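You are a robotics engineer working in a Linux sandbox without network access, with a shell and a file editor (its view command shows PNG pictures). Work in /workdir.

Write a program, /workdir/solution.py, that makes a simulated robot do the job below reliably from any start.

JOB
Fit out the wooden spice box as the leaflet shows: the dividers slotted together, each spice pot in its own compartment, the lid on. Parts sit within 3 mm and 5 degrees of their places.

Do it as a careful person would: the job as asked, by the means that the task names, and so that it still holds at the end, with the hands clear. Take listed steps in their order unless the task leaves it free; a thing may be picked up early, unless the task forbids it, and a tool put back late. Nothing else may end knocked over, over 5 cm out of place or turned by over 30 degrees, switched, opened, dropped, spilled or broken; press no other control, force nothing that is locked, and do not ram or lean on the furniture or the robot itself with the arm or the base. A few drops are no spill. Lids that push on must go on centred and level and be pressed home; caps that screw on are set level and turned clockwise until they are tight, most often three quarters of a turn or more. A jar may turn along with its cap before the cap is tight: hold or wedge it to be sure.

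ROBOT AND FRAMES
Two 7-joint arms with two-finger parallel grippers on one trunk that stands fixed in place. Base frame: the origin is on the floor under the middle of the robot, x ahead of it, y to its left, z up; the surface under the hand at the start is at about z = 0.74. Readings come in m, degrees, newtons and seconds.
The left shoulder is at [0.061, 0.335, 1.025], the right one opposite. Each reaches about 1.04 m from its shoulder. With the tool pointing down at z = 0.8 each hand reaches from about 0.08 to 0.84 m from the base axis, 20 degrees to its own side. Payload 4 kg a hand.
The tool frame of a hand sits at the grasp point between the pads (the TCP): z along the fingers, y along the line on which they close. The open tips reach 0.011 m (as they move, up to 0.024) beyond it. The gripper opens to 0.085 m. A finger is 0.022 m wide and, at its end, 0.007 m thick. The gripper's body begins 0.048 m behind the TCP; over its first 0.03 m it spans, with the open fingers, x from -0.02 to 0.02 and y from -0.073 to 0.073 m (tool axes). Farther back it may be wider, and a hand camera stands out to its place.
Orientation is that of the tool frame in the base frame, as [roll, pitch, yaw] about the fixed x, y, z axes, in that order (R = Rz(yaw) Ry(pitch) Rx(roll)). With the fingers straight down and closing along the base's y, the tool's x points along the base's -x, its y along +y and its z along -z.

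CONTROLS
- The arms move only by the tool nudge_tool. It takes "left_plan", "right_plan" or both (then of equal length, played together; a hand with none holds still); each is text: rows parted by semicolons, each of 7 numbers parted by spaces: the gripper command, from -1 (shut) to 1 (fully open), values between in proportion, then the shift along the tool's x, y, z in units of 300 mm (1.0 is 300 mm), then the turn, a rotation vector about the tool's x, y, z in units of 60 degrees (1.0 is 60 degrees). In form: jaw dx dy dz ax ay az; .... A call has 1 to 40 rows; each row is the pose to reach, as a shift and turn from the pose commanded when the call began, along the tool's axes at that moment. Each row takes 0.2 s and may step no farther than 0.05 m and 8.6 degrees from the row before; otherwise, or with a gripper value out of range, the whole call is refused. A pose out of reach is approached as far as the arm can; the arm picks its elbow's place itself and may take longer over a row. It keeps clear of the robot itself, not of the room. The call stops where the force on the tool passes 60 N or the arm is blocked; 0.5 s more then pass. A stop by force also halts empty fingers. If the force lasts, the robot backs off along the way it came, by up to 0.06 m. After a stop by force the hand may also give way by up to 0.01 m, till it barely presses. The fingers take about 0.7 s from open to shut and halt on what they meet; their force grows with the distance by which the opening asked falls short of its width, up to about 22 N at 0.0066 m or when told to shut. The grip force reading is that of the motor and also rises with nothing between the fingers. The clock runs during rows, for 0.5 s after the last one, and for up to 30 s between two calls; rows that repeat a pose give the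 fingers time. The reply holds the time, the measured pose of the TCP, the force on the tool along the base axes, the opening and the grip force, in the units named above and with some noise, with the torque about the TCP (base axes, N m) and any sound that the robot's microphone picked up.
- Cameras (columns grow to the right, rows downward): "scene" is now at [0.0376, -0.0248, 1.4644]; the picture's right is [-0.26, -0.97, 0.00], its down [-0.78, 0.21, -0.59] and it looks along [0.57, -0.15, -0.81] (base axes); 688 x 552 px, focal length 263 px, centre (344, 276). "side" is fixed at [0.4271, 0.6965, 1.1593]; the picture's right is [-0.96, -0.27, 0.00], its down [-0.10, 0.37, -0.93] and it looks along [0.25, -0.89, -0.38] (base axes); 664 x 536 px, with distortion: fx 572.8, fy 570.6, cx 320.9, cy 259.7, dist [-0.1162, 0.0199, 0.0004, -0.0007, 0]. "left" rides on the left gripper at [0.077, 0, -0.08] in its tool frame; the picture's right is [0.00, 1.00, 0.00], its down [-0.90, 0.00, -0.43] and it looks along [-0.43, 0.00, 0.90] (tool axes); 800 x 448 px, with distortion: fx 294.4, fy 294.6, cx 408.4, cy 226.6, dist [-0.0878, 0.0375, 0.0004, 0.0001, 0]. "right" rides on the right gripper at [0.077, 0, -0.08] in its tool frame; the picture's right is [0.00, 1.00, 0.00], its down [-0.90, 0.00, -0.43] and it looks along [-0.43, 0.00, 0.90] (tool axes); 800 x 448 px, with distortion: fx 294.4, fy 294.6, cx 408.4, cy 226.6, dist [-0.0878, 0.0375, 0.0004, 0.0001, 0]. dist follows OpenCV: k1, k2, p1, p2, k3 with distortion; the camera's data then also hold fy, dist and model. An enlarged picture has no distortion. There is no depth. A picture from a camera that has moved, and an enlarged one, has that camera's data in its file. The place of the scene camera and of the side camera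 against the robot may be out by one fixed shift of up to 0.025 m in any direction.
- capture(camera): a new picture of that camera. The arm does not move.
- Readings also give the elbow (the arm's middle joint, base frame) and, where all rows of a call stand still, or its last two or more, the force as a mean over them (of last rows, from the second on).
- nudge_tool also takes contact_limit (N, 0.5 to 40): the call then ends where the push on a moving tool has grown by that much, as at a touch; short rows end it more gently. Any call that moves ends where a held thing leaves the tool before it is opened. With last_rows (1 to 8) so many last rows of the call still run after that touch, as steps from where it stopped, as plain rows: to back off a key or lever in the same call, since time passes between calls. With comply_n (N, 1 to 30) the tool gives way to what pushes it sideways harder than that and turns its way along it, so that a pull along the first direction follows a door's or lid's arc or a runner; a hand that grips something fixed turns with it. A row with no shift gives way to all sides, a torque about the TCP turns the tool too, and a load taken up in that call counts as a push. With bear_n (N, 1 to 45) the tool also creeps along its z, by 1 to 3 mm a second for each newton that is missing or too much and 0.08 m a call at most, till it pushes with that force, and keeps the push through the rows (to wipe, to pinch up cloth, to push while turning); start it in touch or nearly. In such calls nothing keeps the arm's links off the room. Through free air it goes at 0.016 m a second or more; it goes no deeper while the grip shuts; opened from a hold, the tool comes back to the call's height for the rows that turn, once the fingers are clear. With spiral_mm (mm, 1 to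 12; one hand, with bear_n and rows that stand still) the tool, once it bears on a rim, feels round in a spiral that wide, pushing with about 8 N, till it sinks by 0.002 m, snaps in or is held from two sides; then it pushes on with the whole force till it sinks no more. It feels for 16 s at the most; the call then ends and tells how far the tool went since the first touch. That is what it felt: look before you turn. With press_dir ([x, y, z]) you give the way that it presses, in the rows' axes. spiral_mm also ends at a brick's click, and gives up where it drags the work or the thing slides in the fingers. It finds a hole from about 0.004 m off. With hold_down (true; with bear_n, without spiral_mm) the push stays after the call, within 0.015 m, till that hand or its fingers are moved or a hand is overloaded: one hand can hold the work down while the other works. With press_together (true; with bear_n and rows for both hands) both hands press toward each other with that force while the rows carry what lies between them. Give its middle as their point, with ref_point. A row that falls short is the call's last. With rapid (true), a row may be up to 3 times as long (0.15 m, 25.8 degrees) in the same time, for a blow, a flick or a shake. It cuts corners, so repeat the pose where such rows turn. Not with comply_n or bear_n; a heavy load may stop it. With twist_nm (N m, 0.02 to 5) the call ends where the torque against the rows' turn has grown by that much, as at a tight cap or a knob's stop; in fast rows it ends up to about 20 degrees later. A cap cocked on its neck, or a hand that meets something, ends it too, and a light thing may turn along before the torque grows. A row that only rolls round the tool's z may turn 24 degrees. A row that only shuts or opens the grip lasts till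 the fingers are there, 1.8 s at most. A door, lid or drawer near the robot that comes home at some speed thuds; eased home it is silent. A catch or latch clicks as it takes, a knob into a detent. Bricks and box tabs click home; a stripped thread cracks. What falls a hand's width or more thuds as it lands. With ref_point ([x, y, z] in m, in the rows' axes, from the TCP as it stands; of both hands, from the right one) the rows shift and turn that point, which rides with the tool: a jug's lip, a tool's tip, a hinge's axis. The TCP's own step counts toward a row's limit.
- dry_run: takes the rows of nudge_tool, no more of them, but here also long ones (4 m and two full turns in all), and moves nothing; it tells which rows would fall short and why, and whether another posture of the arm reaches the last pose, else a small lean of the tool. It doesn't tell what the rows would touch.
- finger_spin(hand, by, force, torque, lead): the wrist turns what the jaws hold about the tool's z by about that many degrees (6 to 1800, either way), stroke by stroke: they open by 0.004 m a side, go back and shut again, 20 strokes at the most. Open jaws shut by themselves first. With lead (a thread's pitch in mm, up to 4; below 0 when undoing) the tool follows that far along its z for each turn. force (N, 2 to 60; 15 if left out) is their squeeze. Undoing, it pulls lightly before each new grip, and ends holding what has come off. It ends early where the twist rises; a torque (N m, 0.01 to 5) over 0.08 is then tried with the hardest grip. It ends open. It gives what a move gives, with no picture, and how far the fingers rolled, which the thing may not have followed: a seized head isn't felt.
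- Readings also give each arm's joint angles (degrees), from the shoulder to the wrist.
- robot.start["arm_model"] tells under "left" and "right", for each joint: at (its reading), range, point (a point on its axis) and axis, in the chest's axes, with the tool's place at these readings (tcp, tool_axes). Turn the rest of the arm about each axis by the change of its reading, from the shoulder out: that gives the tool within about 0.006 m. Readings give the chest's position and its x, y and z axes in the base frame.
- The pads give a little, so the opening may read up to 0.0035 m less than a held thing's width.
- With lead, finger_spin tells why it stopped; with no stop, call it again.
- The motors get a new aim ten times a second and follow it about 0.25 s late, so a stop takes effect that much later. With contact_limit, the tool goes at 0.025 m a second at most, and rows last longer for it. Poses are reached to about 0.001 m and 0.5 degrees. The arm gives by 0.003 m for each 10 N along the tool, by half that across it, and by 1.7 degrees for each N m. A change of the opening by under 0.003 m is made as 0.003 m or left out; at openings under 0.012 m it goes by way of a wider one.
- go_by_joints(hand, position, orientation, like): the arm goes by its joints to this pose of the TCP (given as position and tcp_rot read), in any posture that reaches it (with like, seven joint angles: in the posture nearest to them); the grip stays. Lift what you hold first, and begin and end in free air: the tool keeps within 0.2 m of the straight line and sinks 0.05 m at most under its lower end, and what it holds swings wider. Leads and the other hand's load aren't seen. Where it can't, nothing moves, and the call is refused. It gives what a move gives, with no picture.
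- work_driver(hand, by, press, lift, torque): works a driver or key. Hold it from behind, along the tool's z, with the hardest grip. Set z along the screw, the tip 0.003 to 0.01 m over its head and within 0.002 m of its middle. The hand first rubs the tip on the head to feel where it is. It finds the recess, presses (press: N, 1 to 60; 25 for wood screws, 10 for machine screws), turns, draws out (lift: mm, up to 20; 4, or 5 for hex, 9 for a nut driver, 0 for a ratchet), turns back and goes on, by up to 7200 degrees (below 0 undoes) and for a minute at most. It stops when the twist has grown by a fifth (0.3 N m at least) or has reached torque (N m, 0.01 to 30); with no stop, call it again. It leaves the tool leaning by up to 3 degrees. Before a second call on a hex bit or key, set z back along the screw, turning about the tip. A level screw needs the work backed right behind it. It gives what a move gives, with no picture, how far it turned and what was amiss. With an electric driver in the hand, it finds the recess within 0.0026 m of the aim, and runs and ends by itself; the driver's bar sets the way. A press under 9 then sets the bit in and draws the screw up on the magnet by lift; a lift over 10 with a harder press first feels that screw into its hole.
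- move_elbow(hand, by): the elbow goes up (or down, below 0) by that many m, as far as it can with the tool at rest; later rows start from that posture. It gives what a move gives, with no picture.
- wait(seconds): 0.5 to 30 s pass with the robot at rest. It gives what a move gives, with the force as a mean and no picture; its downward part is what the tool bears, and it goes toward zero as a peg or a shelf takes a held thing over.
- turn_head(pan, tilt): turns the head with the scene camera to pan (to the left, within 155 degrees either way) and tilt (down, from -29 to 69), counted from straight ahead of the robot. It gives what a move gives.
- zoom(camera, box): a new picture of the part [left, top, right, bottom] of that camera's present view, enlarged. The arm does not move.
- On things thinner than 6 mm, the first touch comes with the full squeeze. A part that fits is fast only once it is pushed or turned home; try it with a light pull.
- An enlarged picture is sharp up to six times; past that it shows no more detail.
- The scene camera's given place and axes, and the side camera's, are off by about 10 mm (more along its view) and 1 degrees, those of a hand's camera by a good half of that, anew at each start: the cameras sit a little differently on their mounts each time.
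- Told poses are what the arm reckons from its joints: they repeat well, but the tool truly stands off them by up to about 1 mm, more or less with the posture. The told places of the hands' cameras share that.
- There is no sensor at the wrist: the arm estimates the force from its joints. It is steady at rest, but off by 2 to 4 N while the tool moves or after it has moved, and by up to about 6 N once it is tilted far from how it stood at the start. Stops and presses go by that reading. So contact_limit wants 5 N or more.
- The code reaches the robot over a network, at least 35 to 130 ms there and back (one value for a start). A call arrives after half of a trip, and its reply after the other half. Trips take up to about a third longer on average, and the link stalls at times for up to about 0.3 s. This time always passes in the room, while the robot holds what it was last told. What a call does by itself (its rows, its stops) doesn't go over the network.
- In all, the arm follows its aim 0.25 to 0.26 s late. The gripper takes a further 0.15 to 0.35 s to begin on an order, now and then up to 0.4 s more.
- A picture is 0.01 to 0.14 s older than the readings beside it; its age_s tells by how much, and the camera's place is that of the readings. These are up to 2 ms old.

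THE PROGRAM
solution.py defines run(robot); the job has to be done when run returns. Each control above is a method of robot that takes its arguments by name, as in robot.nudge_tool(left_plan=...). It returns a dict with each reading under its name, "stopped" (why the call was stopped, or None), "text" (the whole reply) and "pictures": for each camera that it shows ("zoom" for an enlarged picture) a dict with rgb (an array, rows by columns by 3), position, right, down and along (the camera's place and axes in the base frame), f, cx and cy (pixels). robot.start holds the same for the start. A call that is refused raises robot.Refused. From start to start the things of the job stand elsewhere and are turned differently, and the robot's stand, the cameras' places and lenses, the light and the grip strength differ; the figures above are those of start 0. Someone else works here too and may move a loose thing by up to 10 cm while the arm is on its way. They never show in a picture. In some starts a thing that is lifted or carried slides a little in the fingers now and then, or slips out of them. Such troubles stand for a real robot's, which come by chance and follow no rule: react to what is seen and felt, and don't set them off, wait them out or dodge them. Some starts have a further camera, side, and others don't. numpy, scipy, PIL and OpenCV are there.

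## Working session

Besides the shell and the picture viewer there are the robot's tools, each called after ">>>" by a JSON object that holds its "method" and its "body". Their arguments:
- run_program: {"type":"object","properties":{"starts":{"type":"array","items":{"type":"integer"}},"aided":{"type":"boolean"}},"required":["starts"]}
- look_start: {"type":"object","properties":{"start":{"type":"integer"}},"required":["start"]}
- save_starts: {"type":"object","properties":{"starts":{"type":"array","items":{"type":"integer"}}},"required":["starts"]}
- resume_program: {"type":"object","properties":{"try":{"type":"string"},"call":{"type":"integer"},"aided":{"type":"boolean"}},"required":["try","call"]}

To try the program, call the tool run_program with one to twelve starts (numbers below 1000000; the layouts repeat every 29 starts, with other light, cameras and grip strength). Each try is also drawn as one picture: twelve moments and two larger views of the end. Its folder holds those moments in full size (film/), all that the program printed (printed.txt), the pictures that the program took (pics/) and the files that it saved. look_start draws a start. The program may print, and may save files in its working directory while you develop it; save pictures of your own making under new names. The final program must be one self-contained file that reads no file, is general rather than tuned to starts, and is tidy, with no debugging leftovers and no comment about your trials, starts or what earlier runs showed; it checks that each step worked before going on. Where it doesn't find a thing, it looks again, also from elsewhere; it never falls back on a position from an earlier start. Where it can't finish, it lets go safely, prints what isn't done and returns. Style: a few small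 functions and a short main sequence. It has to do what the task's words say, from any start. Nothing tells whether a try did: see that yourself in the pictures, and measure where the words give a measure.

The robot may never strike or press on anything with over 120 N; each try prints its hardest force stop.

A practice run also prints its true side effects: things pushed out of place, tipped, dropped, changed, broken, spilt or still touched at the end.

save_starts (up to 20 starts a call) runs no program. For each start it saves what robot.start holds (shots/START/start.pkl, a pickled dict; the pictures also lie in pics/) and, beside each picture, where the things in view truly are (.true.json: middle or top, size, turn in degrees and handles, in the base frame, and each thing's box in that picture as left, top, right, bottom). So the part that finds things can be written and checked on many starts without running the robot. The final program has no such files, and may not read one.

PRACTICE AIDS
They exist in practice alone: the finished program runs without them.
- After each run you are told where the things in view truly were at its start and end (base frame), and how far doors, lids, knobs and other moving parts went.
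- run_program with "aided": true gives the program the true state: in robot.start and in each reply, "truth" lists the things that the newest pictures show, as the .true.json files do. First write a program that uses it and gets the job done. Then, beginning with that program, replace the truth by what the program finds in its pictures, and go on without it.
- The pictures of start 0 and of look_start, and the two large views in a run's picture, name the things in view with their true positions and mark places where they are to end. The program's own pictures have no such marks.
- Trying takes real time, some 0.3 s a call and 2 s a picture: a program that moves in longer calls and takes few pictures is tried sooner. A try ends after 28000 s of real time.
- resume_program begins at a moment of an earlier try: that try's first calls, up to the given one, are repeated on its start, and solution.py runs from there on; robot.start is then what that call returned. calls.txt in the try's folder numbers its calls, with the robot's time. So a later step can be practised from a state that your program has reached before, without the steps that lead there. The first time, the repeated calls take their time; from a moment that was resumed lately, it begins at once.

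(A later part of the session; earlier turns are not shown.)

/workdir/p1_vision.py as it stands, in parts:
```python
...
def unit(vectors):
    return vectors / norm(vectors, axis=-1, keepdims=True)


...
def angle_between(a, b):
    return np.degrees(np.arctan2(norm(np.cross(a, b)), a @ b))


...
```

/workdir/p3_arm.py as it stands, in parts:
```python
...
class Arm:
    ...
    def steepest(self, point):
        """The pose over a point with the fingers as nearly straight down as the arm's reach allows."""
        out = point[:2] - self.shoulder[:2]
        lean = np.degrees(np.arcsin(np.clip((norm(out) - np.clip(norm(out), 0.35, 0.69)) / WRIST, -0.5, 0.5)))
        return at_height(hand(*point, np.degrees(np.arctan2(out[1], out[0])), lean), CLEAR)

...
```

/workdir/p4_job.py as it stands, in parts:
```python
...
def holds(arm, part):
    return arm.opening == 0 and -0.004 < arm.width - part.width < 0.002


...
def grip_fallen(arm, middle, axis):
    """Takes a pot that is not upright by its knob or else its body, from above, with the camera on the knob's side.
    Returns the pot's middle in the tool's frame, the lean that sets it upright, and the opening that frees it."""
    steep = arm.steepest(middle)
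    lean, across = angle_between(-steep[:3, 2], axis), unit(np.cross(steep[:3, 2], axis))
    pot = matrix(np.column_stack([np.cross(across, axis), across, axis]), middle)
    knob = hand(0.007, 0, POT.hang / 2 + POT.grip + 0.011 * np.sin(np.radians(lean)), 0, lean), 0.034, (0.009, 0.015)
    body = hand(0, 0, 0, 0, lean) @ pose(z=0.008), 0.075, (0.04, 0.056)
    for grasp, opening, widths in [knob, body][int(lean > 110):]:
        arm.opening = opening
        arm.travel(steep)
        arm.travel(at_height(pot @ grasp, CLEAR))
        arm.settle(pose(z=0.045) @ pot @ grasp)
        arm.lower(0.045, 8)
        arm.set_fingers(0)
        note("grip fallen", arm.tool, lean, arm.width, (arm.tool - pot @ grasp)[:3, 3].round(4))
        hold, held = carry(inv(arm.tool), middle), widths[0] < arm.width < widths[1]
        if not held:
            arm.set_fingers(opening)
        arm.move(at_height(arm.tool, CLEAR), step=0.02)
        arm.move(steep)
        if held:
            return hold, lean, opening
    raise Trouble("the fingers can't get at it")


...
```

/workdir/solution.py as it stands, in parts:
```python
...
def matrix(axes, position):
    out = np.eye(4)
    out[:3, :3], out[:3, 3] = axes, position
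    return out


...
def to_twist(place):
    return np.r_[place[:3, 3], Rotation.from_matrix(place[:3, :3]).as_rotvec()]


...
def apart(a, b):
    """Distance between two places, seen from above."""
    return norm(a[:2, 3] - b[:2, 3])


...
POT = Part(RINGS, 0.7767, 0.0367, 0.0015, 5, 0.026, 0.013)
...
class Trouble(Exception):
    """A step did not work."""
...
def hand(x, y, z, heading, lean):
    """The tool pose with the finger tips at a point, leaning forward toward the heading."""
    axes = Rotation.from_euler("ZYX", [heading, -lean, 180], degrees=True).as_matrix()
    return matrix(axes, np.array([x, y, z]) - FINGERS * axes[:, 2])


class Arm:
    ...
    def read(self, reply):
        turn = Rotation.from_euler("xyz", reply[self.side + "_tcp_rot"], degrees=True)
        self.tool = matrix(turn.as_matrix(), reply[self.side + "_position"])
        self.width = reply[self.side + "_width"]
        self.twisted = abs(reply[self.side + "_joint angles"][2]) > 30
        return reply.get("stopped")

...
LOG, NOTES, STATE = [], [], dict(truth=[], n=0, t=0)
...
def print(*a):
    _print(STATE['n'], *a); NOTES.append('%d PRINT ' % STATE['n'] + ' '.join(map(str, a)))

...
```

```bash
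cd /workdir && cat build.py dev_tail.py x_drop.py nt.sh dv.py
```

```text
import sys,re
src=''.join(open(f).read() for f in ('p1_vision.py','p2_things.py','p2b_fallen.py','p3_arm.py','p4_job.py'))
if sys.argv[1]=='dev': src+=open('dev_tail.py').read()
else: src=''.join(l for l in src.splitlines(True) if not l.strip().startswith('note(') and not l.rstrip().endswith('# dev'))
open('solution.py','w').write(src)
compile(src,'solution.py','exec')
print(len(src.splitlines()),'lines')


# ======================= development logging =======================
import pickle, time, traceback, sys
np.set_printoptions(suppress=True, linewidth=200)
LOG, NOTES, STATE = [], [], dict(truth=[], n=0, t=0)

def note(tag, place, *rest):
    near = sorted(STATE['truth'], key=lambda t: norm(np.array(t['centre'][:2]) - place[:2, 3]))[:1]
    tr = ''.join(' ~%s d%s y%s t%s z%s' % (t['name'], ((place[:2, 3] - t['centre'][:2]) * 1000).round(1), t['yaw'], t['tilt'], t['foot_top_z'][1]) for t in near)
    NOTES.append('%d t%.0f %s %s y%.1f %s%s' % (STATE['n'], STATE['t'], tag, place[:3, 3].round(4), yaw_of(place), ' '.join(('%.2f' % r if isinstance(r, (float, np.floating)) else str(r)) for r in rest), tr))

class Proxy:
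    def __init__(s, robot):
        s.r, s.start, s.Refused = robot, robot.start, robot.Refused
    def __getattr__(s, name):
        def call(**kw):
            rep = getattr(s.r, name)(**kw)
            STATE['n'] += 1
            STATE['t'] = rep.get('time', STATE['t'])
            stack = [f.name for f in traceback.extract_stack()[:-1]]
            e = dict(n=STATE['n'], call=name, kw=kw, tag='/'.join(stack[stack.index('_run') + 1:]) if '_run' in stack else '/'.join(stack[-5:]), rep={k: v for k, v in rep.items() if k not in ('pictures', 'truth')})
            if rep.get('pictures'):
                pic = list(rep['pictures'].values())[0]
                e['pic'] = {k: v for k, v in pic.items() if k != 'rgb'}
                e['truth'] = STATE['truth'] = rep.get('truth', [])
            if rep.get('stopped') and 'as was asked' not in rep['stopped']:
                NOTES.append('%d STOP %s' % (STATE['n'], rep['stopped']))
            LOG.append(e)
            return rep
        return call

_view_of = Arm.view_of
def view_of(self, reply, name):
    v = _view_of(self, reply, name)
    v.n = STATE['n']
    LOG[-1].update(camera=v.camera, tool=v.tool, width=v.width, side=self.side)
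    return v
Arm.view_of = view_of

_measure, _fit, _search = measure, fit, search
def fit(*a, **k):
    out = _fit(*a, **k); STATE['share'] = out[1]; return out
def search(*a, **k):
    out = _search(*a, **k); STATE['score'] = max(STATE.get('score', 0), out[0][1]); return out
def measure(views, shape, guess, *a, **k):
    STATE['score'] = 0
    out = _measure(views, shape, guess, *a, **k)
    name = [n for n, v in globals().items() if v is shape][0]
    LOG[-1].setdefault('measures', []).append(dict(views=[v.n for v in views], shape=name, guess=guess, a=a, k=k, out=out, score=STATE['score'], share=STATE['share']))
    who = sys._getframe(1).f_code.co_name
    note('  m %s %s%s' % (who, name, ' NONE' * (out is None)), guess if out is None else out, STATE['score'], STATE['share'], '' if out is None else ((out - guess)[:3, 3] * 1000).round(2))
    return out

_print = print
def print(*a):
    _print(STATE['n'], *a); NOTES.append('%d PRINT ' % STATE['n'] + ' '.join(map(str, a)))

_main = run
def _run(robot):
    _main(Proxy(robot))
def run(robot):
    t0 = time.time()
    try:
        _run(robot)
    finally:
        _print('calls', STATE['n'], 'robot s', STATE['t'], 'real s', int(time.time() - t0))
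        pickle.dump(LOG, open('log.pkl', 'wb'))
        open('notes.txt', 'w').write('\n'.join(NOTES) + '\n')

def _main(robot):
    b = Bench(robot)
    rng = np.random.default_rng(int(robot.start['left_position'][0] * 1e4))
    try:
        b.prepare()
        for step in DIVIDER_STEPS:
            b.install(*step)
        arm = b.right
        for k, (name, part, spot) in enumerate(POT_STEPS):
            try:
                place = b.locate(name, part)
                _, grasp, turn = plan_grasp(b.use(arm), part, place, b.box @ spot)
                place = inspect(arm, part, place, grasp, b.box)
                extra = 0.002 * rng.integers(1, 5) if k < 2 else 0
                hold = pick(arm, part, place, pose(z=extra) @ grasp)
                goal = at_height(b.box @ spot @ turn, RIM + 0.015) @ inv(hold @ pose(z=-part.hang))
                try:
                    arm.move(at_height(arm.tool, goal[2, 3]), step=0.02)
                finally:
                    NOTES.append('%d LIFT %s extra %.3f holds %s' % (STATE['n'], name, extra, holds(arm, part)))
                if arm.tool[0, 3] > FRONT: arm.move(pose(x=FRONT - arm.tool[0, 3]) @ arm.tool)
                twist = to_twist(inv(arm.tool) @ goal)
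                count = int(max(norm(twist[:3]) / 0.04, norm(twist[3:]) / 0.13)) + 1
                at = rng.integers(0, max(count - 1, 1))
                rows = ["%.4f " % (-1 if i < at else -0.2) + " ".join("%.5f" % v for v in twist / np.repeat([0.3, np.pi / 3], 3) * min((i + 1) / count, 1)) for i in range(min(at + 4, count + 2))]
                arm.opening = 0.034
                arm.read(robot.nudge_tool(right_plan="; ".join(rows)))
                dropped = arm.tool
                arm.opening = 0.085
                arm.travel(hand(min(dropped[0, 3], 0.72), dropped[1, 3], 1.0, -10, 28))
                arm.look()
                t = [t for t in STATE['truth'] if t['name'] == name + ' pot']
                if not t:
                    find_pots(arm, b.box)
                    t = [t for e in LOG[-13:] for t in e.get('truth', []) if t['name'] == name + ' pot']
                NOTES.append('%d DROP %s row %d/%d at %s -> %s inbox %s' % (STATE['n'], name, at, count, dropped[:3, 3].round(3), t[:1], (inv(b.box) @ pose(*t[0]['centre']))[:2, 3].round(3) if t else None))
                if not t: continue
                c = t[0]['centre']
                if t[0]['tilt'] > 3 or abs(t[0]['foot_top_z'][0] - 0.745) > 0.008:
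                    for dx, dy, h in ((-0.03, 0.05, 0), (-0.03, -0.05, -20), (-0.09, 0, 0), (0.02, 0, -10)):
                        arm.travel(hand(min(c[0] + dx, FRONT), max(c[1] + dy, -0.36), 0.92, h, 28)); arm.look()
                    b.seen.pop(name)
                    continue
                b.seen[name] = [pose(c[0], c[1], t[0]['foot_top_z'][0] + 0.0367)]
                if in_box(b.box, b.seen[name][0]): continue
                b.install(name, part, spot)
            except Trouble as trouble:
                print(name, trouble)
                arm.set_fingers(0.03); arm.move(at_height(arm.tool, CLEAR))
        find_pots(b.use(arm), b.box)
    except Trouble as trouble:
        print(trouble)
    b.clear_away()
#!/bin/bash
# nt.sh run from to [exclude]
awk -v a=$2 -v b=$3 '$1>=a && $1<=b' runs/$1/notes.txt | grep -v "${4:-find_dividers}" | sed 's/slotted divider/div/; s/divider with its slots/div/; s/  */ /g' | cut -c1-165
import pickle,glob,time,json,sys
exec(''.join(open(f).read() for f in('p1_vision.py','p2_things.py','p2b_fallen.py','p3_arm.py')))
from mont import mont
np.set_printoptions(suppress=True,linewidth=200)
def tool_of(rep,side): return matrix(Rotation.from_euler('xyz',rep[side+'_tcp_rot'],degrees=True).as_matrix(),rep[side+'_position'])
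def load(d):
    d=d if d.startswith('runs') else 'runs/'+d
    L=pickle.load(open(d+'/log.pkl','rb'))
    F=sorted((f for f in glob.glob(d+'/pics/*.png') if '/000_' not in f),key=lambda f:int(f.split('/')[-1].split('_')[0]))
    for e,f in zip([e for e in L if 'pic' in e],F): e['file']=f
    return {e['n']:e for e in L}
def rgb(e): return cv2.imread(e['file'])[...,::-1]
def view(e): return View(dict(e['pic'],rgb=rgb(e)),e['camera'],e['tool'],e['width'])
def draw(v,outl,im=None,col=(255,0,255),k=1):
    if im is None: im=cv2.resize(np.clip(v.rgb,0,255).astype(np.uint8),None,fx=k,fy=k,interpolation=cv2.INTER_CUBIC)
    for p,h in zip(v.pixels(outl[:,:3]),v.behind_fingers(outl[:,:3])):
        if not h and np.abs(p).max()<5000: cv2.circle(im,tuple(np.rint((p+.5)*k-.5).astype(int).tolist()),1,col,-1)
    return im
def show(L,ns,out='v/a.png',cols=2,scale=1,marks=True):
    ims=[]
    for n in ns:
        e=L[n];im=np.ascontiguousarray(rgb(e))
        if marks and 'camera' in e:
            v=view(e)
            for f in L.values():
                for m in f.get('measures',[]):
                    if n in m['views']: draw(v,moved(globals()[m['shape']].outline[::2],m['guess'] if m['out'] is None else m['out']),im,(255,0,0) if m['out'] is None else (0,255,255))
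        ims.append(im[...,::-1])
    mont(ims,out,cols,scale,labels=[f"{n} {L[n]['tag'].split('/')[-3:-1]}" for n in ns])
def true(e,name,near=None):
    c=[t for t in e['truth'] if t['name']==name]
    if near is not None and c: return min(c,key=lambda t:norm(np.array(t['centre'][:2])-near[:2]))
    return c[0] if c else None
```

```bash
cd /workdir && python3 - <<'E'
s=open('p4_job.py').read()
s=s.replace("unit(np.cross(steep[:3, 2], axis))","unit(np.cross(axis, steep[:3, 2]))")
open('p4_job.py','w').write(s)
E
cat > x_inject.py <<'E'


# ---- test only: open the jaws in mid-carry, to exercise the recovery
INJ = dict(left=2, rng=None)
_move = Arm.move
def move(self, goal, step=0.04, **options):
    stack = [f.name for f in traceback.extract_stack()]
    if INJ['rng'] is None:
        INJ['rng'] = np.random.default_rng(int(self.robot.start['left_position'][0] * 1e4) + 7)
    rng = INJ['rng']
    if (stack[-3:-1] == ['put', 'travel'] and holds(self, POT) and apart(self.tool, goal) > 0.08 and INJ['left'] and rng.random() < 0.4):
        INJ['left'] -= 1
        twist = to_twist(inv(self.tool) @ goal)
        count = int(max(norm(twist[:3]) / 0.04, norm(twist[3:]) / 0.13)) + 1
        at = rng.integers(0, max(count - 1, 1))
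        rows = ["%.4f " % (-1 if i < at else -0.2) + " ".join("%.5f" % v for v in twist / np.repeat([0.3, np.pi / 3], 3) * min((i + 1) / count, 1)) for i in range(min(at + 4, count + 2))]
        self.opening = 0.034
        self.read(self.robot.nudge_tool(**{self.side + "_plan": "; ".join(rows)}))
        NOTES.append('%d INJECT row %d/%d at %s' % (STATE['n'], at, count, self.tool[:3, 3].round(3)))
        raise Trouble("injected drop")
    return _move(self, goal, step, **options)
Arm.move = move
E
python3 build.py dev && cat x_inject.py >> solution.py && python3 -c "compile(open('/workdir/solution.py').read(),'s','exec')" && python3 - <<'E'
import sys
sys.path.insert(0,'/workdir')
exec(open('/workdir/solution.py').read())
class R: start=dict(right_tcp_rot=[180,0,0],right_position=[.4,-.3,1],right_width=.085,**{'right_joint angles':[0]*7})
a=Arm(R,'right',hand(0.42, -0.30, 1.05, -10, 25))
for axis in ([1,0,0],[0,1,0],[0,-.7,.7],[-1,0,0]):
    axis=unit(np.array(axis,float)); middle=np.array([.6,-.2,.766])
    steep=a.steepest(middle)
    lean, across = angle_between(-steep[:3, 2], axis), unit(np.cross(axis, steep[:3, 2]))
    pot = matrix(np.column_stack([np.cross(across, axis), across, axis]), middle)
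    knob = hand(0.007, 0, POT.hang / 2 + POT.grip + 0.011 * np.sin(np.radians(lean)), 0, lean)
    print(axis,lean); print((pot@knob).round(3))
E
```

```text
1007 lines
0 [1. 0. 0.] 90.0
0 [[ 1.     0.    -0.     0.631]
 [-0.    -1.    -0.    -0.2  ]
 [-0.     0.    -1.     0.782]
 [ 0.     0.     0.     1.   ]]
0 [0. 1. 0.] 90.0
0 [[ 0.     1.     0.     0.6  ]
 [ 1.     0.    -0.    -0.169]
 [-0.     0.    -1.     0.782]
 [ 0.     0.     0.     1.   ]]
0 [ 0.         -0.70710678  0.70710678] 45.000000000000014
0 [[ 0.    -1.    -0.     0.6  ]
 [-1.    -0.    -0.    -0.224]
 [ 0.     0.    -1.     0.804]
 [ 0.     0.     0.     1.   ]]
0 [-1.  0.  0.] 90.0
0 [[-1.    -0.     0.     0.569]
 [-0.     1.     0.    -0.2  ]
 [-0.     0.    -1.     0.782]
 [ 0.     0.     0.     1.   ]]
```

>>> {"method": "run_program", "body": {"starts": [0,1,2,3,4,5,6,7,8,9,10,11], "aided": true}}

```text
start 0: the program ran to its end; ended at 1014 s after 717 calls; force stops 0; side effects: none; picture: runs/018_start0/film.png
truly, at the start (base frame, m): spice box middle [0.702, -0.076, 0.774], turned -87.0 degrees; slotted divider middle [0.519, 0.191, 0.77], turned -89.0 degrees; slotted divider middle [0.553, 0.192, 0.77], turned -89.0 degrees; slotted divider middle [0.587, 0.192, 0.77], turned -89.0 degrees; slotted divider middle [0.621, 0.193, 0.77], turned -89.0 degrees; turmeric pot middle [0.671, -0.496, 0.765], turned -29.0 degrees; chilli pot middle [0.796, -0.31, 0.765], turned 17.0 degrees; coriander pot middle [0.459, -0.44, 0.765], turned -89.0 degrees; cardamom pot middle [0.723, -0.41, 0.765], turned 80.0 degrees; salt pot middle [0.622, -0.339, 0.765], turned -52.0 degrees; mustard pot middle [0.656, -0.244, 0.765], turned 29.0 degrees; cumin pot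 middle [0.49, -0.04, 0.765], turned -83.0 degrees; rock salt pot middle [0.477, -0.159, 0.765], turned 159.0 degrees; mace pot middle [0.583, -0.482, 0.765], turned 131.0 degrees; glazed lid middle [0.865, 0.191, 0.758], turned -97.0 degrees; divider rest middle [0.57, 0.192, 0.752], turned -89.0 degrees
truly, at the end (base frame, m): spice box middle [0.702, -0.076, 0.774], turned -87.0 degrees; slotted divider middle [0.704, -0.108, 0.768], turned 3.0 degrees; slotted divider middle [0.735, -0.074, 0.768], turned -87.0 degrees; slotted divider middle [0.701, -0.043, 0.768], turned 3.0 degrees; slotted divider middle [0.669, -0.077, 0.768], turned -87.0 degrees; turmeric pot middle [0.766, -0.006, 0.774], turned 9.0 degrees; chilli pot middle [0.769, -0.072, 0.774], turned 30.0 degrees; coriander pot middle [0.772, -0.138, 0.774], turned -47.0 degrees; cardamom pot middle [0.7, -0.009, 0.774], turned 103.0 degrees; salt pot middle [0.703, -0.076, 0.774], turned 42.0 degrees; mustard pot middle [0.706, -0.142, 0.774], turned 124.0 degrees; cumin pot middle [0.634, -0.012, 0.774], turned -88.0 degrees; rock salt pot middle [0.638, -0.078, 0.774], turned 160.0 degrees; mace pot middle [0.64, -0.143, 0.774], turned 163.0 degrees; glazed lid middle [0.703, -0.075, 0.82], turned -88.0 degrees; green mould lid middle [0.6, 0.39, 0.75], turned -90.0 degrees
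97 divider with its slots up: it slid in the fingers
128 divider with its slots up: it slid in the fingers
161 divider with its slots up: it slid in the fingers
247 divider with its slots down: it slid in the fingers
396 salt: injected drop
398 salt: it is not where it should be
412 salt: it is not where it should be
486 salt: the right arm stopped: stopped in row 4 (right hand): the held thing left the tool; the commanded pose is now the measured one
524 mustard: injected drop
528 mustard: it is not where it should be
542 mustard: it is not where it should be
716 The spice box is fitted out.
calls 717 robot s 1014.2 real s 1115

start 1: the program ran to its end; ended at 1106 s after 774 calls; force stops 0; side effects: none; picture: runs/018_start1/film.png
truly, at the start (base frame, m): spice box middle [0.663, 0.039, 0.774], turned -91.0 degrees; slotted divider middle [0.519, 0.307, 0.77], turned -83.0 degrees; slotted divider middle [0.553, 0.311, 0.77], turned -83.0 degrees; slotted divider middle [0.587, 0.316, 0.77], turned -83.0 degrees; slotted divider middle [0.62, 0.32, 0.77], turned -83.0 degrees; turmeric pot middle [0.743, -0.248, 0.765], turned 35.0 degrees; chilli pot middle [0.571, -0.134, 0.765], turned -155.0 degrees; coriander pot middle [0.654, -0.203, 0.765], turned -10.0 degrees; cardamom pot middle [0.564, -0.261, 0.765], turned 81.0 degrees; salt pot middle [0.597, -0.438, 0.765], turned 6.0 degrees; mustard pot middle [0.669, -0.352, 0.765], turned 79.0 degrees; cumin pot middle [0.363, -0.207, 0.765], turned 7.0 degrees; rock salt pot middle [0.752, -0.156, 0.765], turned 137.0 degrees; mace pot middle [0.461, 0.081, 0.765], turned 79.0 degrees; glazed lid middle [0.859, 0.289, 0.758], turned -85.0 degrees; divider rest middle [0.57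, 0.314, 0.752], turned -83.0 degrees
truly, at the end (base frame, m): spice box middle [0.664, 0.041, 0.774], turned -91.0 degrees; slotted divider middle [0.663, 0.008, 0.768], turned -1.0 degrees; slotted divider middle [0.697, 0.04, 0.768], turned -91.0 degrees; slotted divider middle [0.664, 0.074, 0.768], turned -1.0 degrees; slotted divider middle [0.631, 0.041, 0.768], turned -91.0 degrees; turmeric pot middle [0.731, 0.108, 0.774], turned 22.0 degrees; chilli pot middle [0.73, 0.041, 0.774], turned -151.0 degrees; coriander pot middle [0.729, -0.025, 0.774], turned -6.0 degrees; cardamom pot middle [0.665, 0.108, 0.774], turned 94.0 degrees; salt pot middle [0.665, 0.042, 0.774], turned 36.0 degrees; mustard pot middle [0.664, -0.024, 0.774], turned 94.0 degrees; cumin pot middle [0.599, 0.109, 0.774], turned 52.0 degrees; rock salt pot middle [0.598, 0.043, 0.774], turned 149.0 degrees; mace pot middle [0.598, -0.023, 0.774], turned 69.0 degrees; glazed lid middle [0.665, 0.041, 0.82], turned -91.0 degrees; divider rest middle [0.57, 0.314, 0.752], turned -83.0 degrees
185 turmeric: injected drop
187 turmeric: it is not where it should be
201 turmeric: it is not where it should be
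273 turmeric: injected drop
275 turmeric: it is not where it should be
323 turmeric: it is not where it should be
773 The spice box is fitted out.
calls 774 robot s 1105.8 real s 1204

start 2: the program ran to its end; ended at 832 s after 579 calls; force stops 0; side effects: none; picture: runs/018_start2/film.png
truly, at the start (base frame, m): spice box middle [0.595, -0.077, 0.774], turned -91.0 degrees; slotted divider middle [0.425, 0.174, 0.77], turned -102.0 degrees; slotted divider middle [0.459, 0.167, 0.77], turned -102.0 degrees; slotted divider middle [0.492, 0.16, 0.77], turned -102.0 degrees; slotted divider middle [0.525, 0.153, 0.77], turned -102.0 degrees; turmeric pot middle [0.44, -0.518, 0.765], turned 83.0 degrees; chilli pot middle [0.441, -0.308, 0.765], turned 113.0 degrees; coriander pot middle [0.656, -0.274, 0.765], turned 145.0 degrees; cardamom pot middle [0.708, -0.51, 0.765], turned 176.0 degrees; salt pot middle [0.358, -0.417, 0.765], turned -154.0 degrees; mustard pot middle [0.692, -0.405, 0.765], turned 176.0 degrees; cumin pot middle [0.379, -0.199, 0.765], turned 6.0 degrees; rock salt pot middle [0.749, 0.004, 0.765], turned -178.0 degrees; mace pot middle [0.589, -0.384, 0.765], turned -166.0 degrees; glazed lid middle [0.777, 0.191, 0.758], turned -165.0 degrees; divider rest middle [0.475, 0.164, 0.752], turned -102.0 degrees
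truly, at the end (base frame, m): spice box middle [0.595, -0.076, 0.774], turned -91.0 degrees; slotted divider middle [0.596, -0.043, 0.768], turned -1.0 degrees; slotted divider middle [0.562, -0.076, 0.768], turned -91.0 degrees; slotted divider middle [0.595, -0.11, 0.768], turned -1.0 degrees; slotted divider middle [0.628, -0.077, 0.768], turned -91.0 degrees; turmeric pot middle [0.662, -0.011, 0.774], turned 5.0 degrees; chilli pot middle [0.662, -0.077, 0.774], turned 147.0 degrees; coriander pot middle [0.659, -0.143, 0.774], turned 148.0 degrees; cardamom pot middle [0.597, -0.01, 0.774], turned -139.0 degrees; salt pot middle [0.596, -0.076, 0.774], turned -81.0 degrees; mustard pot middle [0.595, -0.142, 0.774], turned -161.0 degrees; cumin pot middle [0.531, -0.008, 0.774], turned 45.0 degrees; rock salt pot middle [0.53, -0.075, 0.774], turned -174.0 degrees; mace pot middle [0.528, -0.14, 0.774], turned -147.0 degrees; glazed lid middle [0.596, -0.076, 0.82], turned 179.0 degrees; green mould lid middle [0.5, 0.39, 0.75], turned -90.0 degrees
57 divider with its slots up: it slid in the fingers
81 divider with its slots up: it slid in the fingers
106 divider with its slots up: it slid in the fingers
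259 turmeric: injected drop
263 turmeric: it is not where it should be
288 turmeric: injected drop
292 turmeric: it is not where it should be
344 turmeric: it has moved
578 The spice box is fitted out.
calls 579 robot s 831.5 real s 892

start 3: the program ran to its end; ended at 795 s after 566 calls; force stops 0; side effects: none; picture: runs/018_start3/film.png
truly, at the start (base frame, m): spice box middle [0.64, 0.02, 0.774], turned -90.0 degrees; slotted divider middle [0.599, 0.303, 0.77], turned -64.0 degrees; slotted divider middle [0.63, 0.318, 0.77], turned -64.0 degrees; slotted divider middle [0.66, 0.333, 0.77], turned -64.0 degrees; slotted divider middle [0.691, 0.348, 0.77], turned -64.0 degrees; turmeric pot middle [0.328, -0.161, 0.765], turned 95.0 degrees; chilli pot middle [0.728, -0.248, 0.765], turned -128.0 degrees; coriander pot middle [0.553, -0.212, 0.765], turned -10.0 degrees; cardamom pot middle [0.794, -0.41, 0.765], turned -139.0 degrees; salt pot middle [0.56, -0.363, 0.765], turned 168.0 degrees; mustard pot middle [0.709, -0.142, 0.765], turned -113.0 degrees; cumin pot middle [0.43, -0.236, 0.765], turned -101.0 degrees; rock salt pot middle [0.797, -0.027, 0.765], turned -81.0 degrees; mace pot middle [0.453, -0.037, 0.765], turned -168.0 degrees; glazed lid middle [0.889, 0.313, 0.758], turned 166.0 degrees; divider rest middle [0.645, 0.326, 0.752], turned -64.0 degrees
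truly, at the end (base frame, m): spice box middle [0.64, 0.02, 0.774], turned -90.0 degrees; slotted divider middle [0.64, -0.012, 0.768], turned 0.0 degrees; slotted divider middle [0.673, 0.02, 0.768], turned -90.0 degrees; slotted divider middle [0.64, 0.053, 0.768], turned 0.0 degrees; slotted divider middle [0.607, 0.021, 0.768], turned -90.0 degrees; turmeric pot middle [0.706, 0.087, 0.774], turned 132.0 degrees; chilli pot middle [0.707, 0.02, 0.774], turned -120.0 degrees; coriander pot middle [0.707, -0.046, 0.774], turned -6.0 degrees; cardamom pot middle [0.641, 0.087, 0.774], turned -108.0 degrees; salt pot middle [0.64, 0.021, 0.774], turned -168.0 degrees; mustard pot middle [0.64, -0.046, 0.774], turned 107.0 degrees; cumin pot middle [0.574, 0.087, 0.774], turned -61.0 degrees; rock salt pot middle [0.574, 0.021, 0.774], turned -70.0 degrees; mace pot middle [0.575, -0.047, 0.774], turned 179.0 degrees; glazed lid middle [0.64, 0.019, 0.82], turned -180.0 degrees; green mould lid middle [0.55, 0.49, 0.75], turned -90.0 degrees
221 chilli: injected drop
223 chilli: it is not where it should be
260 coriander: it has moved
327 salt: the right arm stopped: stopped in row 4 (right hand): the held thing left the tool; the commanded pose is now the measured one
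360 mustard: injected drop
362 mustard: it is not where it should be
376 mustard: it is not where it should be
499 mace: the right arm stopped: stopped in row 4 (right hand): the held thing left the tool; the commanded pose is now the measured one
564 The spice box is fitted out.
calls 566 robot s 795.4 real s 842

start 4: the program ran to its end; ended at 759 s after 487 calls; force stops 0; side effects: none; picture: runs/018_start4/film.png
truly, at the start (base frame, m): spice box middle [0.532, -0.001, 0.774], turned -92.0 degrees; slotted divider middle [0.573, 0.249, 0.77], turned -83.0 degrees; slotted divider middle [0.606, 0.253, 0.77], turned -83.0 degrees; slotted divider middle [0.64, 0.257, 0.77], turned -83.0 degrees; slotted divider middle [0.674, 0.262, 0.77], turned -83.0 degrees; turmeric pot middle [0.602, -0.277, 0.765], turned 106.0 degrees; chilli pot middle [0.748, -0.173, 0.765], turned 132.0 degrees; coriander pot middle [0.747, -0.089, 0.765], turned 173.0 degrees; cardamom pot middle [0.757, -0.391, 0.765], turned 96.0 degrees; salt pot middle [0.454, -0.286, 0.765], turned 173.0 degrees; mustard pot middle [0.648, -0.193, 0.765], turned -119.0 degrees; cumin pot middle [0.739, -0.275, 0.765], turned 164.0 degrees; rock salt pot middle [0.628, -0.439, 0.765], turned -88.0 degrees; mace pot middle [0.43, -0.415, 0.765], turned -136.0 degrees; glazed lid middle [0.866, 0.216, 0.758], turned -87.0 degrees; divider rest middle [0.623, 0.255, 0.752], turned -83.0 degrees
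truly, at the end (base frame, m): spice box middle [0.539, -0.005, 0.774], turned -89.0 degrees; slotted divider middle [0.539, -0.037, 0.768], turned 1.0 degrees; slotted divider middle [0.571, -0.004, 0.768], turned -89.0 degrees; slotted divider middle [0.538, 0.029, 0.768], turned 1.0 degrees; slotted divider middle [0.506, -0.005, 0.768], turned -89.0 degrees; turmeric pot middle [0.608, -0.069, 0.775], turned 1.0 degrees; chilli pot middle [0.748, -0.173, 0.765], turned 132.0 degrees; coriander pot middle [0.747, -0.089, 0.765], turned 173.0 degrees; cardamom pot middle [0.757, -0.391, 0.765], turned 96.0 degrees; salt pot middle [0.454, -0.286, 0.765], turned 173.0 degrees; mustard pot middle [0.648, -0.193, 0.765], turned -119.0 degrees; cumin pot middle [0.739, -0.275, 0.765], turned 164.0 degrees; rock salt pot middle [0.628, -0.439, 0.765], turned -88.0 degrees; mace pot middle [0.43, -0.415, 0.765], turned -136.0 degrees; glazed lid middle [0.866, 0.216, 0.758], turned -87.0 degrees; green mould lid middle [0.55, 0.44, 0.75], turned -90.0 degrees
190 turmeric: injected drop
192 turmeric: it is not where it should be
220 turmeric: injected drop
222 turmeric: it is not where it should be
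259 turmeric: the fingers can't get at it
275 turmeric: it is not where it should be
313 turmeric: the fingers can't get at it
329 turmeric: it is not where it should be
367 turmeric: the fingers can't get at it
379 turmeric: it is not to be seen
416 turmeric: the fingers can't get at it
430 turmeric: it is not where it should be
470 turmeric: the fingers can't get at it
486 turmeric: it is not where it should be
486 Not finished: the turmeric is not in its place
calls 487 robot s 758.5 real s 830

start 5: the program ran to its end; ended at 885 s after 636 calls; force stops 0; side effects: none; picture: runs/018_start5/film.png
truly, at the start (base frame, m): spice box middle [0.637, 0.006, 0.774], turned -89.0 degrees; slotted divider middle [0.491, 0.241, 0.77], turned -66.0 degrees; slotted divider middle [0.523, 0.255, 0.77], turned -66.0 degrees; slotted divider middle [0.554, 0.268, 0.77], turned -66.0 degrees; slotted divider middle [0.585, 0.282, 0.77], turned -66.0 degrees; turmeric pot middle [0.624, -0.391, 0.765], turned -111.0 degrees; chilli pot middle [0.714, -0.175, 0.765], turned -176.0 degrees; coriander pot middle [0.451, -0.141, 0.765], turned -34.0 degrees; cardamom pot middle [0.812, -0.364, 0.765], turned -46.0 degrees; salt pot middle [0.524, -0.301, 0.765], turned -83.0 degrees; mustard pot middle [0.794, -0.058, 0.765], turned 161.0 degrees; cumin pot middle [0.636, -0.205, 0.765], turned -82.0 degrees; rock salt pot middle [0.424, -0.033, 0.765], turned 58.0 degrees; mace pot middle [0.691, -0.285, 0.765], turned 72.0 degrees; glazed lid middle [0.836, 0.268, 0.758], turned -95.0 degrees; divider rest middle [0.538, 0.262, 0.752], turned -66.0 degrees
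truly, at the end (base frame, m): spice box middle [0.637, 0.006, 0.774], turned -89.0 degrees; slotted divider middle [0.638, -0.027, 0.768], turned 1.0 degrees; slotted divider middle [0.67, 0.007, 0.768], turned -89.0 degrees; slotted divider middle [0.636, 0.039, 0.768], turned 1.0 degrees; slotted divider middle [0.604, 0.005, 0.768], turned -89.0 degrees; turmeric pot middle [0.701, 0.075, 0.774], turned -98.0 degrees; chilli pot middle [0.703, 0.008, 0.774], turned -165.0 degrees; coriander pot middle [0.705, -0.059, 0.774], turned -158.0 degrees; cardamom pot middle [0.635, 0.071, 0.774], turned -28.0 degrees; salt pot middle [0.637, 0.007, 0.774], turned -67.0 degrees; mustard pot middle [0.639, -0.06, 0.774], turned 168.0 degrees; cumin pot middle [0.569, 0.069, 0.774], turned 81.0 degrees; rock salt pot middle [0.571, 0.004, 0.774], turned 54.0 degrees; mace pot middle [0.572, -0.061, 0.774], turned 88.0 degrees; glazed lid middle [0.637, 0.005, 0.82], turned -89.0 degrees; divider rest middle [0.539, 0.262, 0.752], turned -67.0 degrees
67 divider with its slots up: it slid in the fingers
156 divider with its slots down: it slid in the fingers
242 turmeric: it has moved
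306 coriander: injected drop
308 coriander: it is not where it should be
322 coriander: it is not where it should be
465 cumin: injected drop
467 cumin: it is not where it should be
481 cumin: it is not where it should be
635 The spice box is fitted out.
calls 636 robot s 885.4 real s 947

start 6: the program ran to its end; ended at 800 s after 553 calls; force stops 0; side effects: none; picture: runs/018_start6/film.png
truly, at the start (base frame, m): spice box middle [0.59, -0.03, 0.774], turned -90.0 degrees; slotted divider middle [0.462, 0.281, 0.77], turned -120.0 degrees; slotted divider middle [0.492, 0.264, 0.77], turned -120.0 degrees; slotted divider middle [0.521, 0.247, 0.77], turned -120.0 degrees; slotted divider middle [0.55, 0.229, 0.77], turned -120.0 degrees; turmeric pot middle [0.432, -0.331, 0.765], turned -150.0 degrees; chilli pot middle [0.667, -0.272, 0.765], turned -89.0 degrees; coriander pot middle [0.421, -0.014, 0.765], turned 105.0 degrees; cardamom pot middle [0.575, -0.422, 0.765], turned -13.0 degrees; salt pot middle [0.38, -0.124, 0.765], turned 81.0 degrees; mustard pot middle [0.542, -0.209, 0.765], turned -129.0 degrees; cumin pot middle [0.748, -0.097, 0.765], turned 11.0 degrees; rock salt pot middle [0.741, -0.014, 0.765], turned 79.0 degrees; mace pot middle [0.414, -0.21, 0.765], turned -176.0 degrees; glazed lid middle [0.768, 0.245, 0.758], turned -120.0 degrees; divider rest middle [0.506, 0.255, 0.752], turned -120.0 degrees
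truly, at the end (base frame, m): spice box middle [0.59, -0.03, 0.774], turned -90.0 degrees; slotted divider middle [0.59, 0.003, 0.768], turned 0.0 degrees; slotted divider middle [0.557, -0.03, 0.768], turned -90.0 degrees; slotted divider middle [0.59, -0.063, 0.768], turned 0.0 degrees; slotted divider middle [0.623, -0.03, 0.768], turned -90.0 degrees; turmeric pot middle [0.656, 0.037, 0.774], turned 77.0 degrees; chilli pot middle [0.657, -0.03, 0.774], turned -74.0 degrees; coriander pot middle [0.656, -0.097, 0.774], turned 89.0 degrees; cardamom pot middle [0.591, 0.037, 0.774], turned 22.0 degrees; salt pot middle [0.59, -0.03, 0.774], turned 107.0 degrees; mustard pot middle [0.591, -0.096, 0.774], turned -9.0 degrees; cumin pot middle [0.524, 0.036, 0.774], turned 22.0 degrees; rock salt pot middle [0.525, -0.03, 0.774], turned 84.0 degrees; mace pot middle [0.525, -0.097, 0.774], turned -140.0 degrees; glazed lid middle [0.59, -0.03, 0.82], turned 180.0 degrees; green mould lid middle [0.5, 0.44, 0.75], turned -90.0 degrees
188 turmeric: injected drop
190 turmeric: it is not where it should be
206 turmeric: it is not where it should be
364 mustard: injected drop
366 mustard: it is not where it should be
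380 mustard: it is not where it should be
552 The spice box is fitted out.
calls 553 robot s 800.3 real s 852

start 7: the program ran to its end; ended at 762 s after 540 calls; force stops 0; side effects: sb cardamom is still touched; picture: runs/018_start7/film.png
truly, at the start (base frame, m): spice box middle [0.593, 0.02, 0.774], turned -89.0 degrees; slotted divider middle [0.485, 0.245, 0.77], turned -73.0 degrees; slotted divider middle [0.518, 0.255, 0.77], turned -73.0 degrees; slotted divider middle [0.55, 0.265, 0.77], turned -73.0 degrees; slotted divider middle [0.583, 0.275, 0.77], turned -73.0 degrees; turmeric pot middle [0.494, -0.182, 0.765], turned 70.0 degrees; chilli pot middle [0.726, -0.14, 0.765], turned -82.0 degrees; coriander pot middle [0.376, -0.151, 0.765], turned 126.0 degrees; cardamom pot middle [0.589, -0.347, 0.765], turned 25.0 degrees; salt pot middle [0.363, -0.32, 0.765], turned -68.0 degrees; mustard pot middle [0.694, -0.289, 0.765], turned 147.0 degrees; cumin pot middle [0.607, -0.224, 0.765], turned 159.0 degrees; rock salt pot middle [0.376, -0.236, 0.765], turned -98.0 degrees; mace pot middle [0.415, -0.038, 0.765], turned 51.0 degrees; glazed lid middle [0.803, 0.314, 0.758], turned 6.0 degrees; divider rest middle [0.534, 0.26, 0.752], turned -73.0 degrees
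truly, at the end (base frame, m): spice box middle [0.593, 0.02, 0.774], turned -89.0 degrees; slotted divider middle [0.594, -0.013, 0.768], turned 1.0 degrees; slotted divider middle [0.627, 0.021, 0.768], turned -89.0 degrees; slotted divider middle [0.593, 0.053, 0.768], turned 1.0 degrees; slotted divider middle [0.561, 0.02, 0.768], turned -89.0 degrees; turmeric pot middle [0.659, 0.087, 0.774], turned 76.0 degrees; chilli pot middle [0.659, 0.022, 0.774], turned 123.0 degrees; coriander pot middle [0.661, -0.044, 0.774], turned 147.0 degrees; cardamom pot middle [0.178, 0.03, 0.759], turned 0.0 degrees; salt pot middle [0.596, -0.046, 0.774], turned -10.0 degrees; mustard pot middle [0.593, 0.087, 0.774], turned 169.0 degrees; cumin pot middle [0.527, 0.085, 0.774], turned 176.0 degrees; rock salt pot middle [0.528, 0.019, 0.774], turned -47.0 degrees; mace pot middle [0.529, -0.047, 0.774], turned 47.0 degrees; glazed lid middle [0.594, 0.019, 0.82], turned 1.0 degrees; divider rest middle [0.534, 0.26, 0.752], turned -73.0 degrees
205 chilli: injected drop
207 chilli: it is not where it should be
221 chilli: it is not where it should be
318 cardamom: injected drop
320 cardamom: it is not where it should be
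539 The spice box is fitted out.
calls 540 robot s 761.9 real s 883

start 8: the program ran to its end; ended at 1160 s after 676 calls; force stops 0; side effects: none; picture: runs/018_start8/film.png
truly, at the start (base frame, m): spice box middle [0.656, 0.022, 0.774], turned -92.0 degrees; slotted divider middle [0.537, 0.315, 0.77], turned -84.0 degrees; slotted divider middle [0.57, 0.318, 0.77], turned -84.0 degrees; slotted divider middle [0.604, 0.322, 0.77], turned -84.0 degrees; slotted divider middle [0.638, 0.325, 0.77], turned -84.0 degrees; turmeric pot middle [0.406, -0.098, 0.765], turned 159.0 degrees; chilli pot middle [0.915, -0.322, 0.765], turned -93.0 degrees; coriander pot middle [0.474, 0.067, 0.765], turned -59.0 degrees; cardamom pot middle [0.727, -0.332, 0.765], turned -1.0 degrees; salt pot middle [0.633, -0.333, 0.765], turned -125.0 degrees; mustard pot middle [0.634, -0.138, 0.765], turned -73.0 degrees; cumin pot middle [0.745, -0.156, 0.765], turned -154.0 degrees; rock salt pot middle [0.75, -0.242, 0.765], turned 111.0 degrees; mace pot middle [0.469, -0.234, 0.765], turned -118.0 degrees; glazed lid middle [0.822, 0.306, 0.758], turned -87.0 degrees; divider rest middle [0.587, 0.32, 0.752], turned -84.0 degrees
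truly, at the end (base frame, m): spice box middle [0.656, 0.022, 0.774], turned -92.0 degrees; slotted divider middle [0.656, -0.01, 0.768], turned -2.0 degrees; slotted divider middle [0.689, 0.021, 0.768], turned -92.0 degrees; slotted divider middle [0.657, 0.056, 0.768], turned -2.0 degrees; slotted divider middle [0.623, 0.023, 0.768], turned -91.0 degrees; turmeric pot middle [0.725, 0.086, 0.774], turned 167.0 degrees; chilli pot middle [0.825, -0.267, 0.766], turned -109.0 degrees; coriander pot middle [0.474, 0.067, 0.765], turned -59.0 degrees; cardamom pot middle [0.727, -0.332, 0.765], turned -1.0 degrees; salt pot middle [0.633, -0.333, 0.765], turned -125.0 degrees; mustard pot middle [0.634, -0.138, 0.765], turned -73.0 degrees; cumin pot middle [0.745, -0.156, 0.765], turned -154.0 degrees; rock salt pot middle [0.751, -0.242, 0.765], turned 111.0 degrees; mace pot middle [0.469, -0.234, 0.765], turned -118.0 degrees; glazed lid middle [0.822, 0.306, 0.758], turned -87.0 degrees; divider rest middle [0.587, 0.32, 0.752], turned -84.0 degrees
116 divider with its slots down: it slid in the fingers
176 divider with its slots down: it slid in the fingers
261 chilli: injected drop
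264 chilli: it is not where it should be
277 chilli: it is not to be seen
313 chilli: it is not to be seen, upright or not
349 chilli: it is not to be seen, upright or not
385 chilli: it is not to be seen, upright or not
421 chilli: it is not to be seen, upright or not
457 chilli: it is not to be seen, upright or not
495 chilli: it is not to be seen, upright or not
531 chilli: it is not to be seen, upright or not
567 chilli: it is not to be seen, upright or not
603 chilli: it is not to be seen, upright or not
639 chilli: it is not to be seen, upright or not
675 chilli: it is not to be seen, upright or not
675 Not finished: the chilli is not in its place
calls 676 robot s 1160.2 real s 1538

start 9: the program ran to its end; ended at 1028 s after 692 calls; force stops 0; side effects: none; picture: runs/018_start9/film.png
truly, at the start (base frame, m): spice box middle [0.599, 0.016, 0.774], turned -95.0 degrees; slotted divider middle [0.43, 0.295, 0.77], turned -76.0 degrees; slotted divider middle [0.463, 0.303, 0.77], turned -76.0 degrees; slotted divider middle [0.496, 0.311, 0.77], turned -76.0 degrees; slotted divider middle [0.529, 0.319, 0.77], turned -76.0 degrees; turmeric pot middle [0.684, -0.247, 0.765], turned -8.0 degrees; chilli pot middle [0.657, -0.426, 0.765], turned -69.0 degrees; coriander pot middle [0.363, -0.256, 0.765], turned -35.0 degrees; cardamom pot middle [0.642, -0.341, 0.765], turned -155.0 degrees; salt pot middle [0.516, -0.43, 0.765], turned 37.0 degrees; mustard pot middle [0.553, -0.193, 0.765], turned 117.0 degrees; cumin pot middle [0.409, 0.073, 0.765], turned -118.0 degrees; rock salt pot middle [0.719, -0.156, 0.765], turned -103.0 degrees; mace pot middle [0.372, -0.146, 0.765], turned -173.0 degrees; glazed lid middle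 [0.841, 0.298, 0.758], turned -75.0 degrees; divider rest middle [0.479, 0.307, 0.752], turned -76.0 degrees
truly, at the end (base frame, m): spice box middle [0.599, 0.016, 0.774], turned -95.0 degrees; slotted divider middle [0.596, -0.017, 0.768], turned -5.0 degrees; slotted divider middle [0.631, 0.013, 0.768], turned -95.0 degrees; slotted divider middle [0.602, 0.049, 0.768], turned -5.0 degrees; slotted divider middle [0.566, 0.019, 0.768], turned -95.0 degrees; turmeric pot middle [0.671, 0.077, 0.774], turned 7.0 degrees; chilli pot middle [0.665, 0.01, 0.774], turned -49.0 degrees; coriander pot middle [0.66, -0.055, 0.774], turned 10.0 degrees; cardamom pot middle [0.604, 0.082, 0.774], turned -126.0 degrees; salt pot middle [0.599, 0.017, 0.774], turned 73.0 degrees; mustard pot middle [0.594, -0.05, 0.774], turned 122.0 degrees; cumin pot middle [0.539, 0.086, 0.774], turned 105.0 degrees; rock salt pot middle [0.534, 0.021, 0.774], turned -88.0 degrees; mace pot middle [0.528, -0.044, 0.774], turned -143.0 degrees; glazed lid middle [0.599, 0.015, 0.82], turned -95.0 degrees; divider rest middle [0.479, 0.307, 0.752], turned -77.0 degrees
56 divider with its slots up: it slid in the fingers
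81 divider with its slots up: it slid in the fingers
137 divider with its slots up: it slid in the fingers
285 chilli: the right arm stopped: stopped in row 4 (right hand): the held thing left the tool; the commanded pose is now the measured one
287 chilli: it is not where it should be
352 cardamom: the right arm stopped: stopped in row 7 (right hand): the held thing left the tool; the commanded pose is now the measured one
364 cardamom: the right arm stopped: stopped in row 5 (right hand): the held thing left the tool; the commanded pose is now the measured one
366 cardamom: it is not where it should be
409 salt: the right arm stopped: stopped in row 4 (right hand): the held thing left the tool; the commanded pose is now the measured one
467 cumin: injected drop
471 cumin: it is not where it should be
498 cumin: injected drop
500 cumin: it is not where it should be
549 cumin: the right arm stopped: stopped in row 14 (right hand): the held thing left the tool; the commanded pose is now the measured one
614 mace: the right arm stopped: stopped in row 5 (right hand): the held thing left the tool; the commanded pose is now the measured one
616 mace: it is not where it should be
691 The spice box is fitted out.
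calls 692 robot s 1027.5 real s 1095

start 10: the program ran to its end; ended at 1091 s after 675 calls; force stops 0; side effects: none; picture: runs/018_start10/film.png
truly, at the start (base frame, m): spice box middle [0.613, -0.019, 0.774], turned -86.0 degrees; slotted divider middle [0.495, 0.228, 0.77], turned -99.0 degrees; slotted divider middle [0.528, 0.222, 0.77], turned -99.0 degrees; slotted divider middle [0.562, 0.217, 0.77], turned -99.0 degrees; slotted divider middle [0.596, 0.212, 0.77], turned -99.0 degrees; turmeric pot middle [0.304, -0.223, 0.765], turned -48.0 degrees; chilli pot middle [0.622, -0.343, 0.765], turned -170.0 degrees; coriander pot middle [0.544, -0.237, 0.765], turned -154.0 degrees; cardamom pot middle [0.77, -0.463, 0.765], turned 10.0 degrees; salt pot middle [0.683, -0.213, 0.765], turned 31.0 degrees; mustard pot middle [0.437, -0.222, 0.765], turned 128.0 degrees; cumin pot middle [0.712, -0.306, 0.765], turned -105.0 degrees; rock salt pot middle [0.406, -0.073, 0.765], turned 86.0 degrees; mace pot middle [0.557, -0.454, 0.765], turned -85.0 degrees; glazed lid middle [0.767, 0.258, 0.758], turned -88.0 degrees; divider rest middle [0.545, 0.22, 0.752], turned -99.0 degrees
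truly, at the end (base frame, m): spice box middle [0.614, -0.019, 0.774], turned -86.0 degrees; slotted divider middle [0.611, 0.014, 0.768], turned 4.0 degrees; slotted divider middle [0.581, -0.021, 0.768], turned -86.0 degrees; slotted divider middle [0.616, -0.052, 0.768], turned 4.0 degrees; slotted divider middle [0.646, -0.017, 0.768], turned -86.0 degrees; turmeric pot middle [0.615, -0.021, 0.775], turned 5.0 degrees; chilli pot middle [0.622, -0.343, 0.765], turned -170.0 degrees; coriander pot middle [0.544, -0.237, 0.765], turned -154.0 degrees; cardamom pot middle [0.77, -0.463, 0.765], turned 10.0 degrees; salt pot middle [0.683, -0.213, 0.765], turned 31.0 degrees; mustard pot middle [0.437, -0.222, 0.765], turned 128.0 degrees; cumin pot middle [0.712, -0.306, 0.765], turned -105.0 degrees; rock salt pot middle [0.406, -0.073, 0.765], turned 86.0 degrees; mace pot middle [0.557, -0.454, 0.765], turned -85.0 degrees; glazed lid middle [0.767, 0.258, 0.758], turned -88.0 degrees; green mould lid middle [0.5, 0.44, 0.75], turned -90.0 degrees
62 divider with its slots up: it slid in the fingers
148 divider with its slots down: it slid in the fingers
174 divider with its slots down: it slid in the fingers
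197 divider with its slots down: it slid in the fingers
222 divider with its slots down: it slid in the fingers
245 divider with its slots down: it slid in the fingers
270 divider with its slots down: it slid in the fingers
363 turmeric: injected drop
365 turmeric: it is not where it should be
379 turmeric: it is not where it should be
418 turmeric: the fingers can't get at it
430 turmeric: it is not to be seen
469 turmeric: the fingers can't get at it
483 turmeric: it is not to be seen
522 turmeric: the right arm stopped: stopped in row 3 (right hand): the held thing left the tool; the commanded pose is now the measured one
535 turmeric: it is not to be seen
571 turmeric: the right arm stopped: stopped in row 3 (right hand): the held thing left the tool; the commanded pose is now the measured one
584 turmeric: it is not to be seen
618 turmeric: the right arm stopped: stopped in row 3 (right hand): the held thing left the tool; the commanded pose is now the measured one
633 turmeric: it is not where it should be
673 turmeric: the fingers can't get at it
673 Not finished: the turmeric is not in its place
calls 675 robot s 1090.6 real s 1233

start 11: the program ran to its end; ended at 966 s after 648 calls; force stops 0; side effects: none; picture: runs/018_start11/film.png
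truly, at the start (base frame, m): spice box middle [0.696, -0.028, 0.774], turned -95.0 degrees; slotted divider middle [0.493, 0.195, 0.77], turned -71.0 degrees; slotted divider middle [0.526, 0.206, 0.77], turned -71.0 degrees; slotted divider middle [0.558, 0.217, 0.77], turned -71.0 degrees; slotted divider middle [0.59, 0.229, 0.77], turned -71.0 degrees; turmeric pot middle [0.63, -0.357, 0.765], turned 167.0 degrees; chilli pot middle [0.452, -0.404, 0.765], turned -106.0 degrees; coriander pot middle [0.537, -0.203, 0.765], turned 2.0 degrees; cardamom pot middle [0.784, -0.309, 0.765], turned -144.0 degrees; salt pot middle [0.639, -0.265, 0.765], turned -67.0 degrees; mustard pot middle [0.416, -0.204, 0.765], turned -47.0 degrees; cumin pot middle [0.497, -0.103, 0.765], turned 130.0 degrees; rock salt pot middle [0.75, -0.22, 0.765], turned 37.0 degrees; mace pot middle [0.883, -0.388, 0.765], turned 67.0 degrees; glazed lid middle [0.84, 0.217, 0.758], turned -91.0 degrees; divider rest middle [0.542, 0.212, 0.752], turned -71.0 degrees
truly, at the end (base frame, m): spice box middle [0.701, -0.017, 0.774], turned -92.0 degrees; slotted divider middle [0.701, -0.05, 0.768], turned -2.0 degrees; slotted divider middle [0.735, -0.018, 0.768], turned -92.0 degrees; slotted divider middle [0.702, 0.016, 0.768], turned -2.0 degrees; slotted divider middle [0.669, -0.016, 0.768], turned -92.0 degrees; turmeric pot middle [0.772, -0.022, 0.775], turned -92.0 degrees; chilli pot middle [0.452, -0.404, 0.765], turned -106.0 degrees; coriander pot middle [0.537, -0.203, 0.765], turned 2.0 degrees; cardamom pot middle [0.784, -0.309, 0.765], turned -144.0 degrees; salt pot middle [0.639, -0.265, 0.765], turned -67.0 degrees; mustard pot middle [0.416, -0.204, 0.765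], turned -47.0 degrees; cumin pot middle [0.497, -0.103, 0.765], turned 130.0 degrees; rock salt pot middle [0.75, -0.22, 0.765], turned 37.0 degrees; mace pot middle [0.883, -0.388, 0.765], turned 67.0 degrees; glazed lid middle [0.84, 0.217, 0.758], turned -91.0 degrees; green mould lid middle [0.55, 0.44, 0.75], turned -90.0 degrees
124 divider with its slots down: it slid in the fingers
158 divider with its slots down: it slid in the fingers
192 divider with its slots down: it slid in the fingers
225 divider with its slots down: it slid in the fingers
328 turmeric: injected drop
330 turmeric: it is not where it should be
344 turmeric: it is not where it should be
382 turmeric: the fingers can't get at it
394 turmeric: it is not to be seen
434 turmeric: the fingers can't get at it
448 turmeric: it is not where it should be
487 turmeric: the fingers can't get at it
499 turmeric: it is not to be seen
541 turmeric: the fingers can't get at it
555 turmeric: it is not where it should be
593 turmeric: the fingers can't get at it
609 turmeric: it is not where it should be
647 turmeric: the fingers can't get at it
647 Not finished: the turmeric is not in its place
calls 648 robot s 965.5 real s 1111
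```

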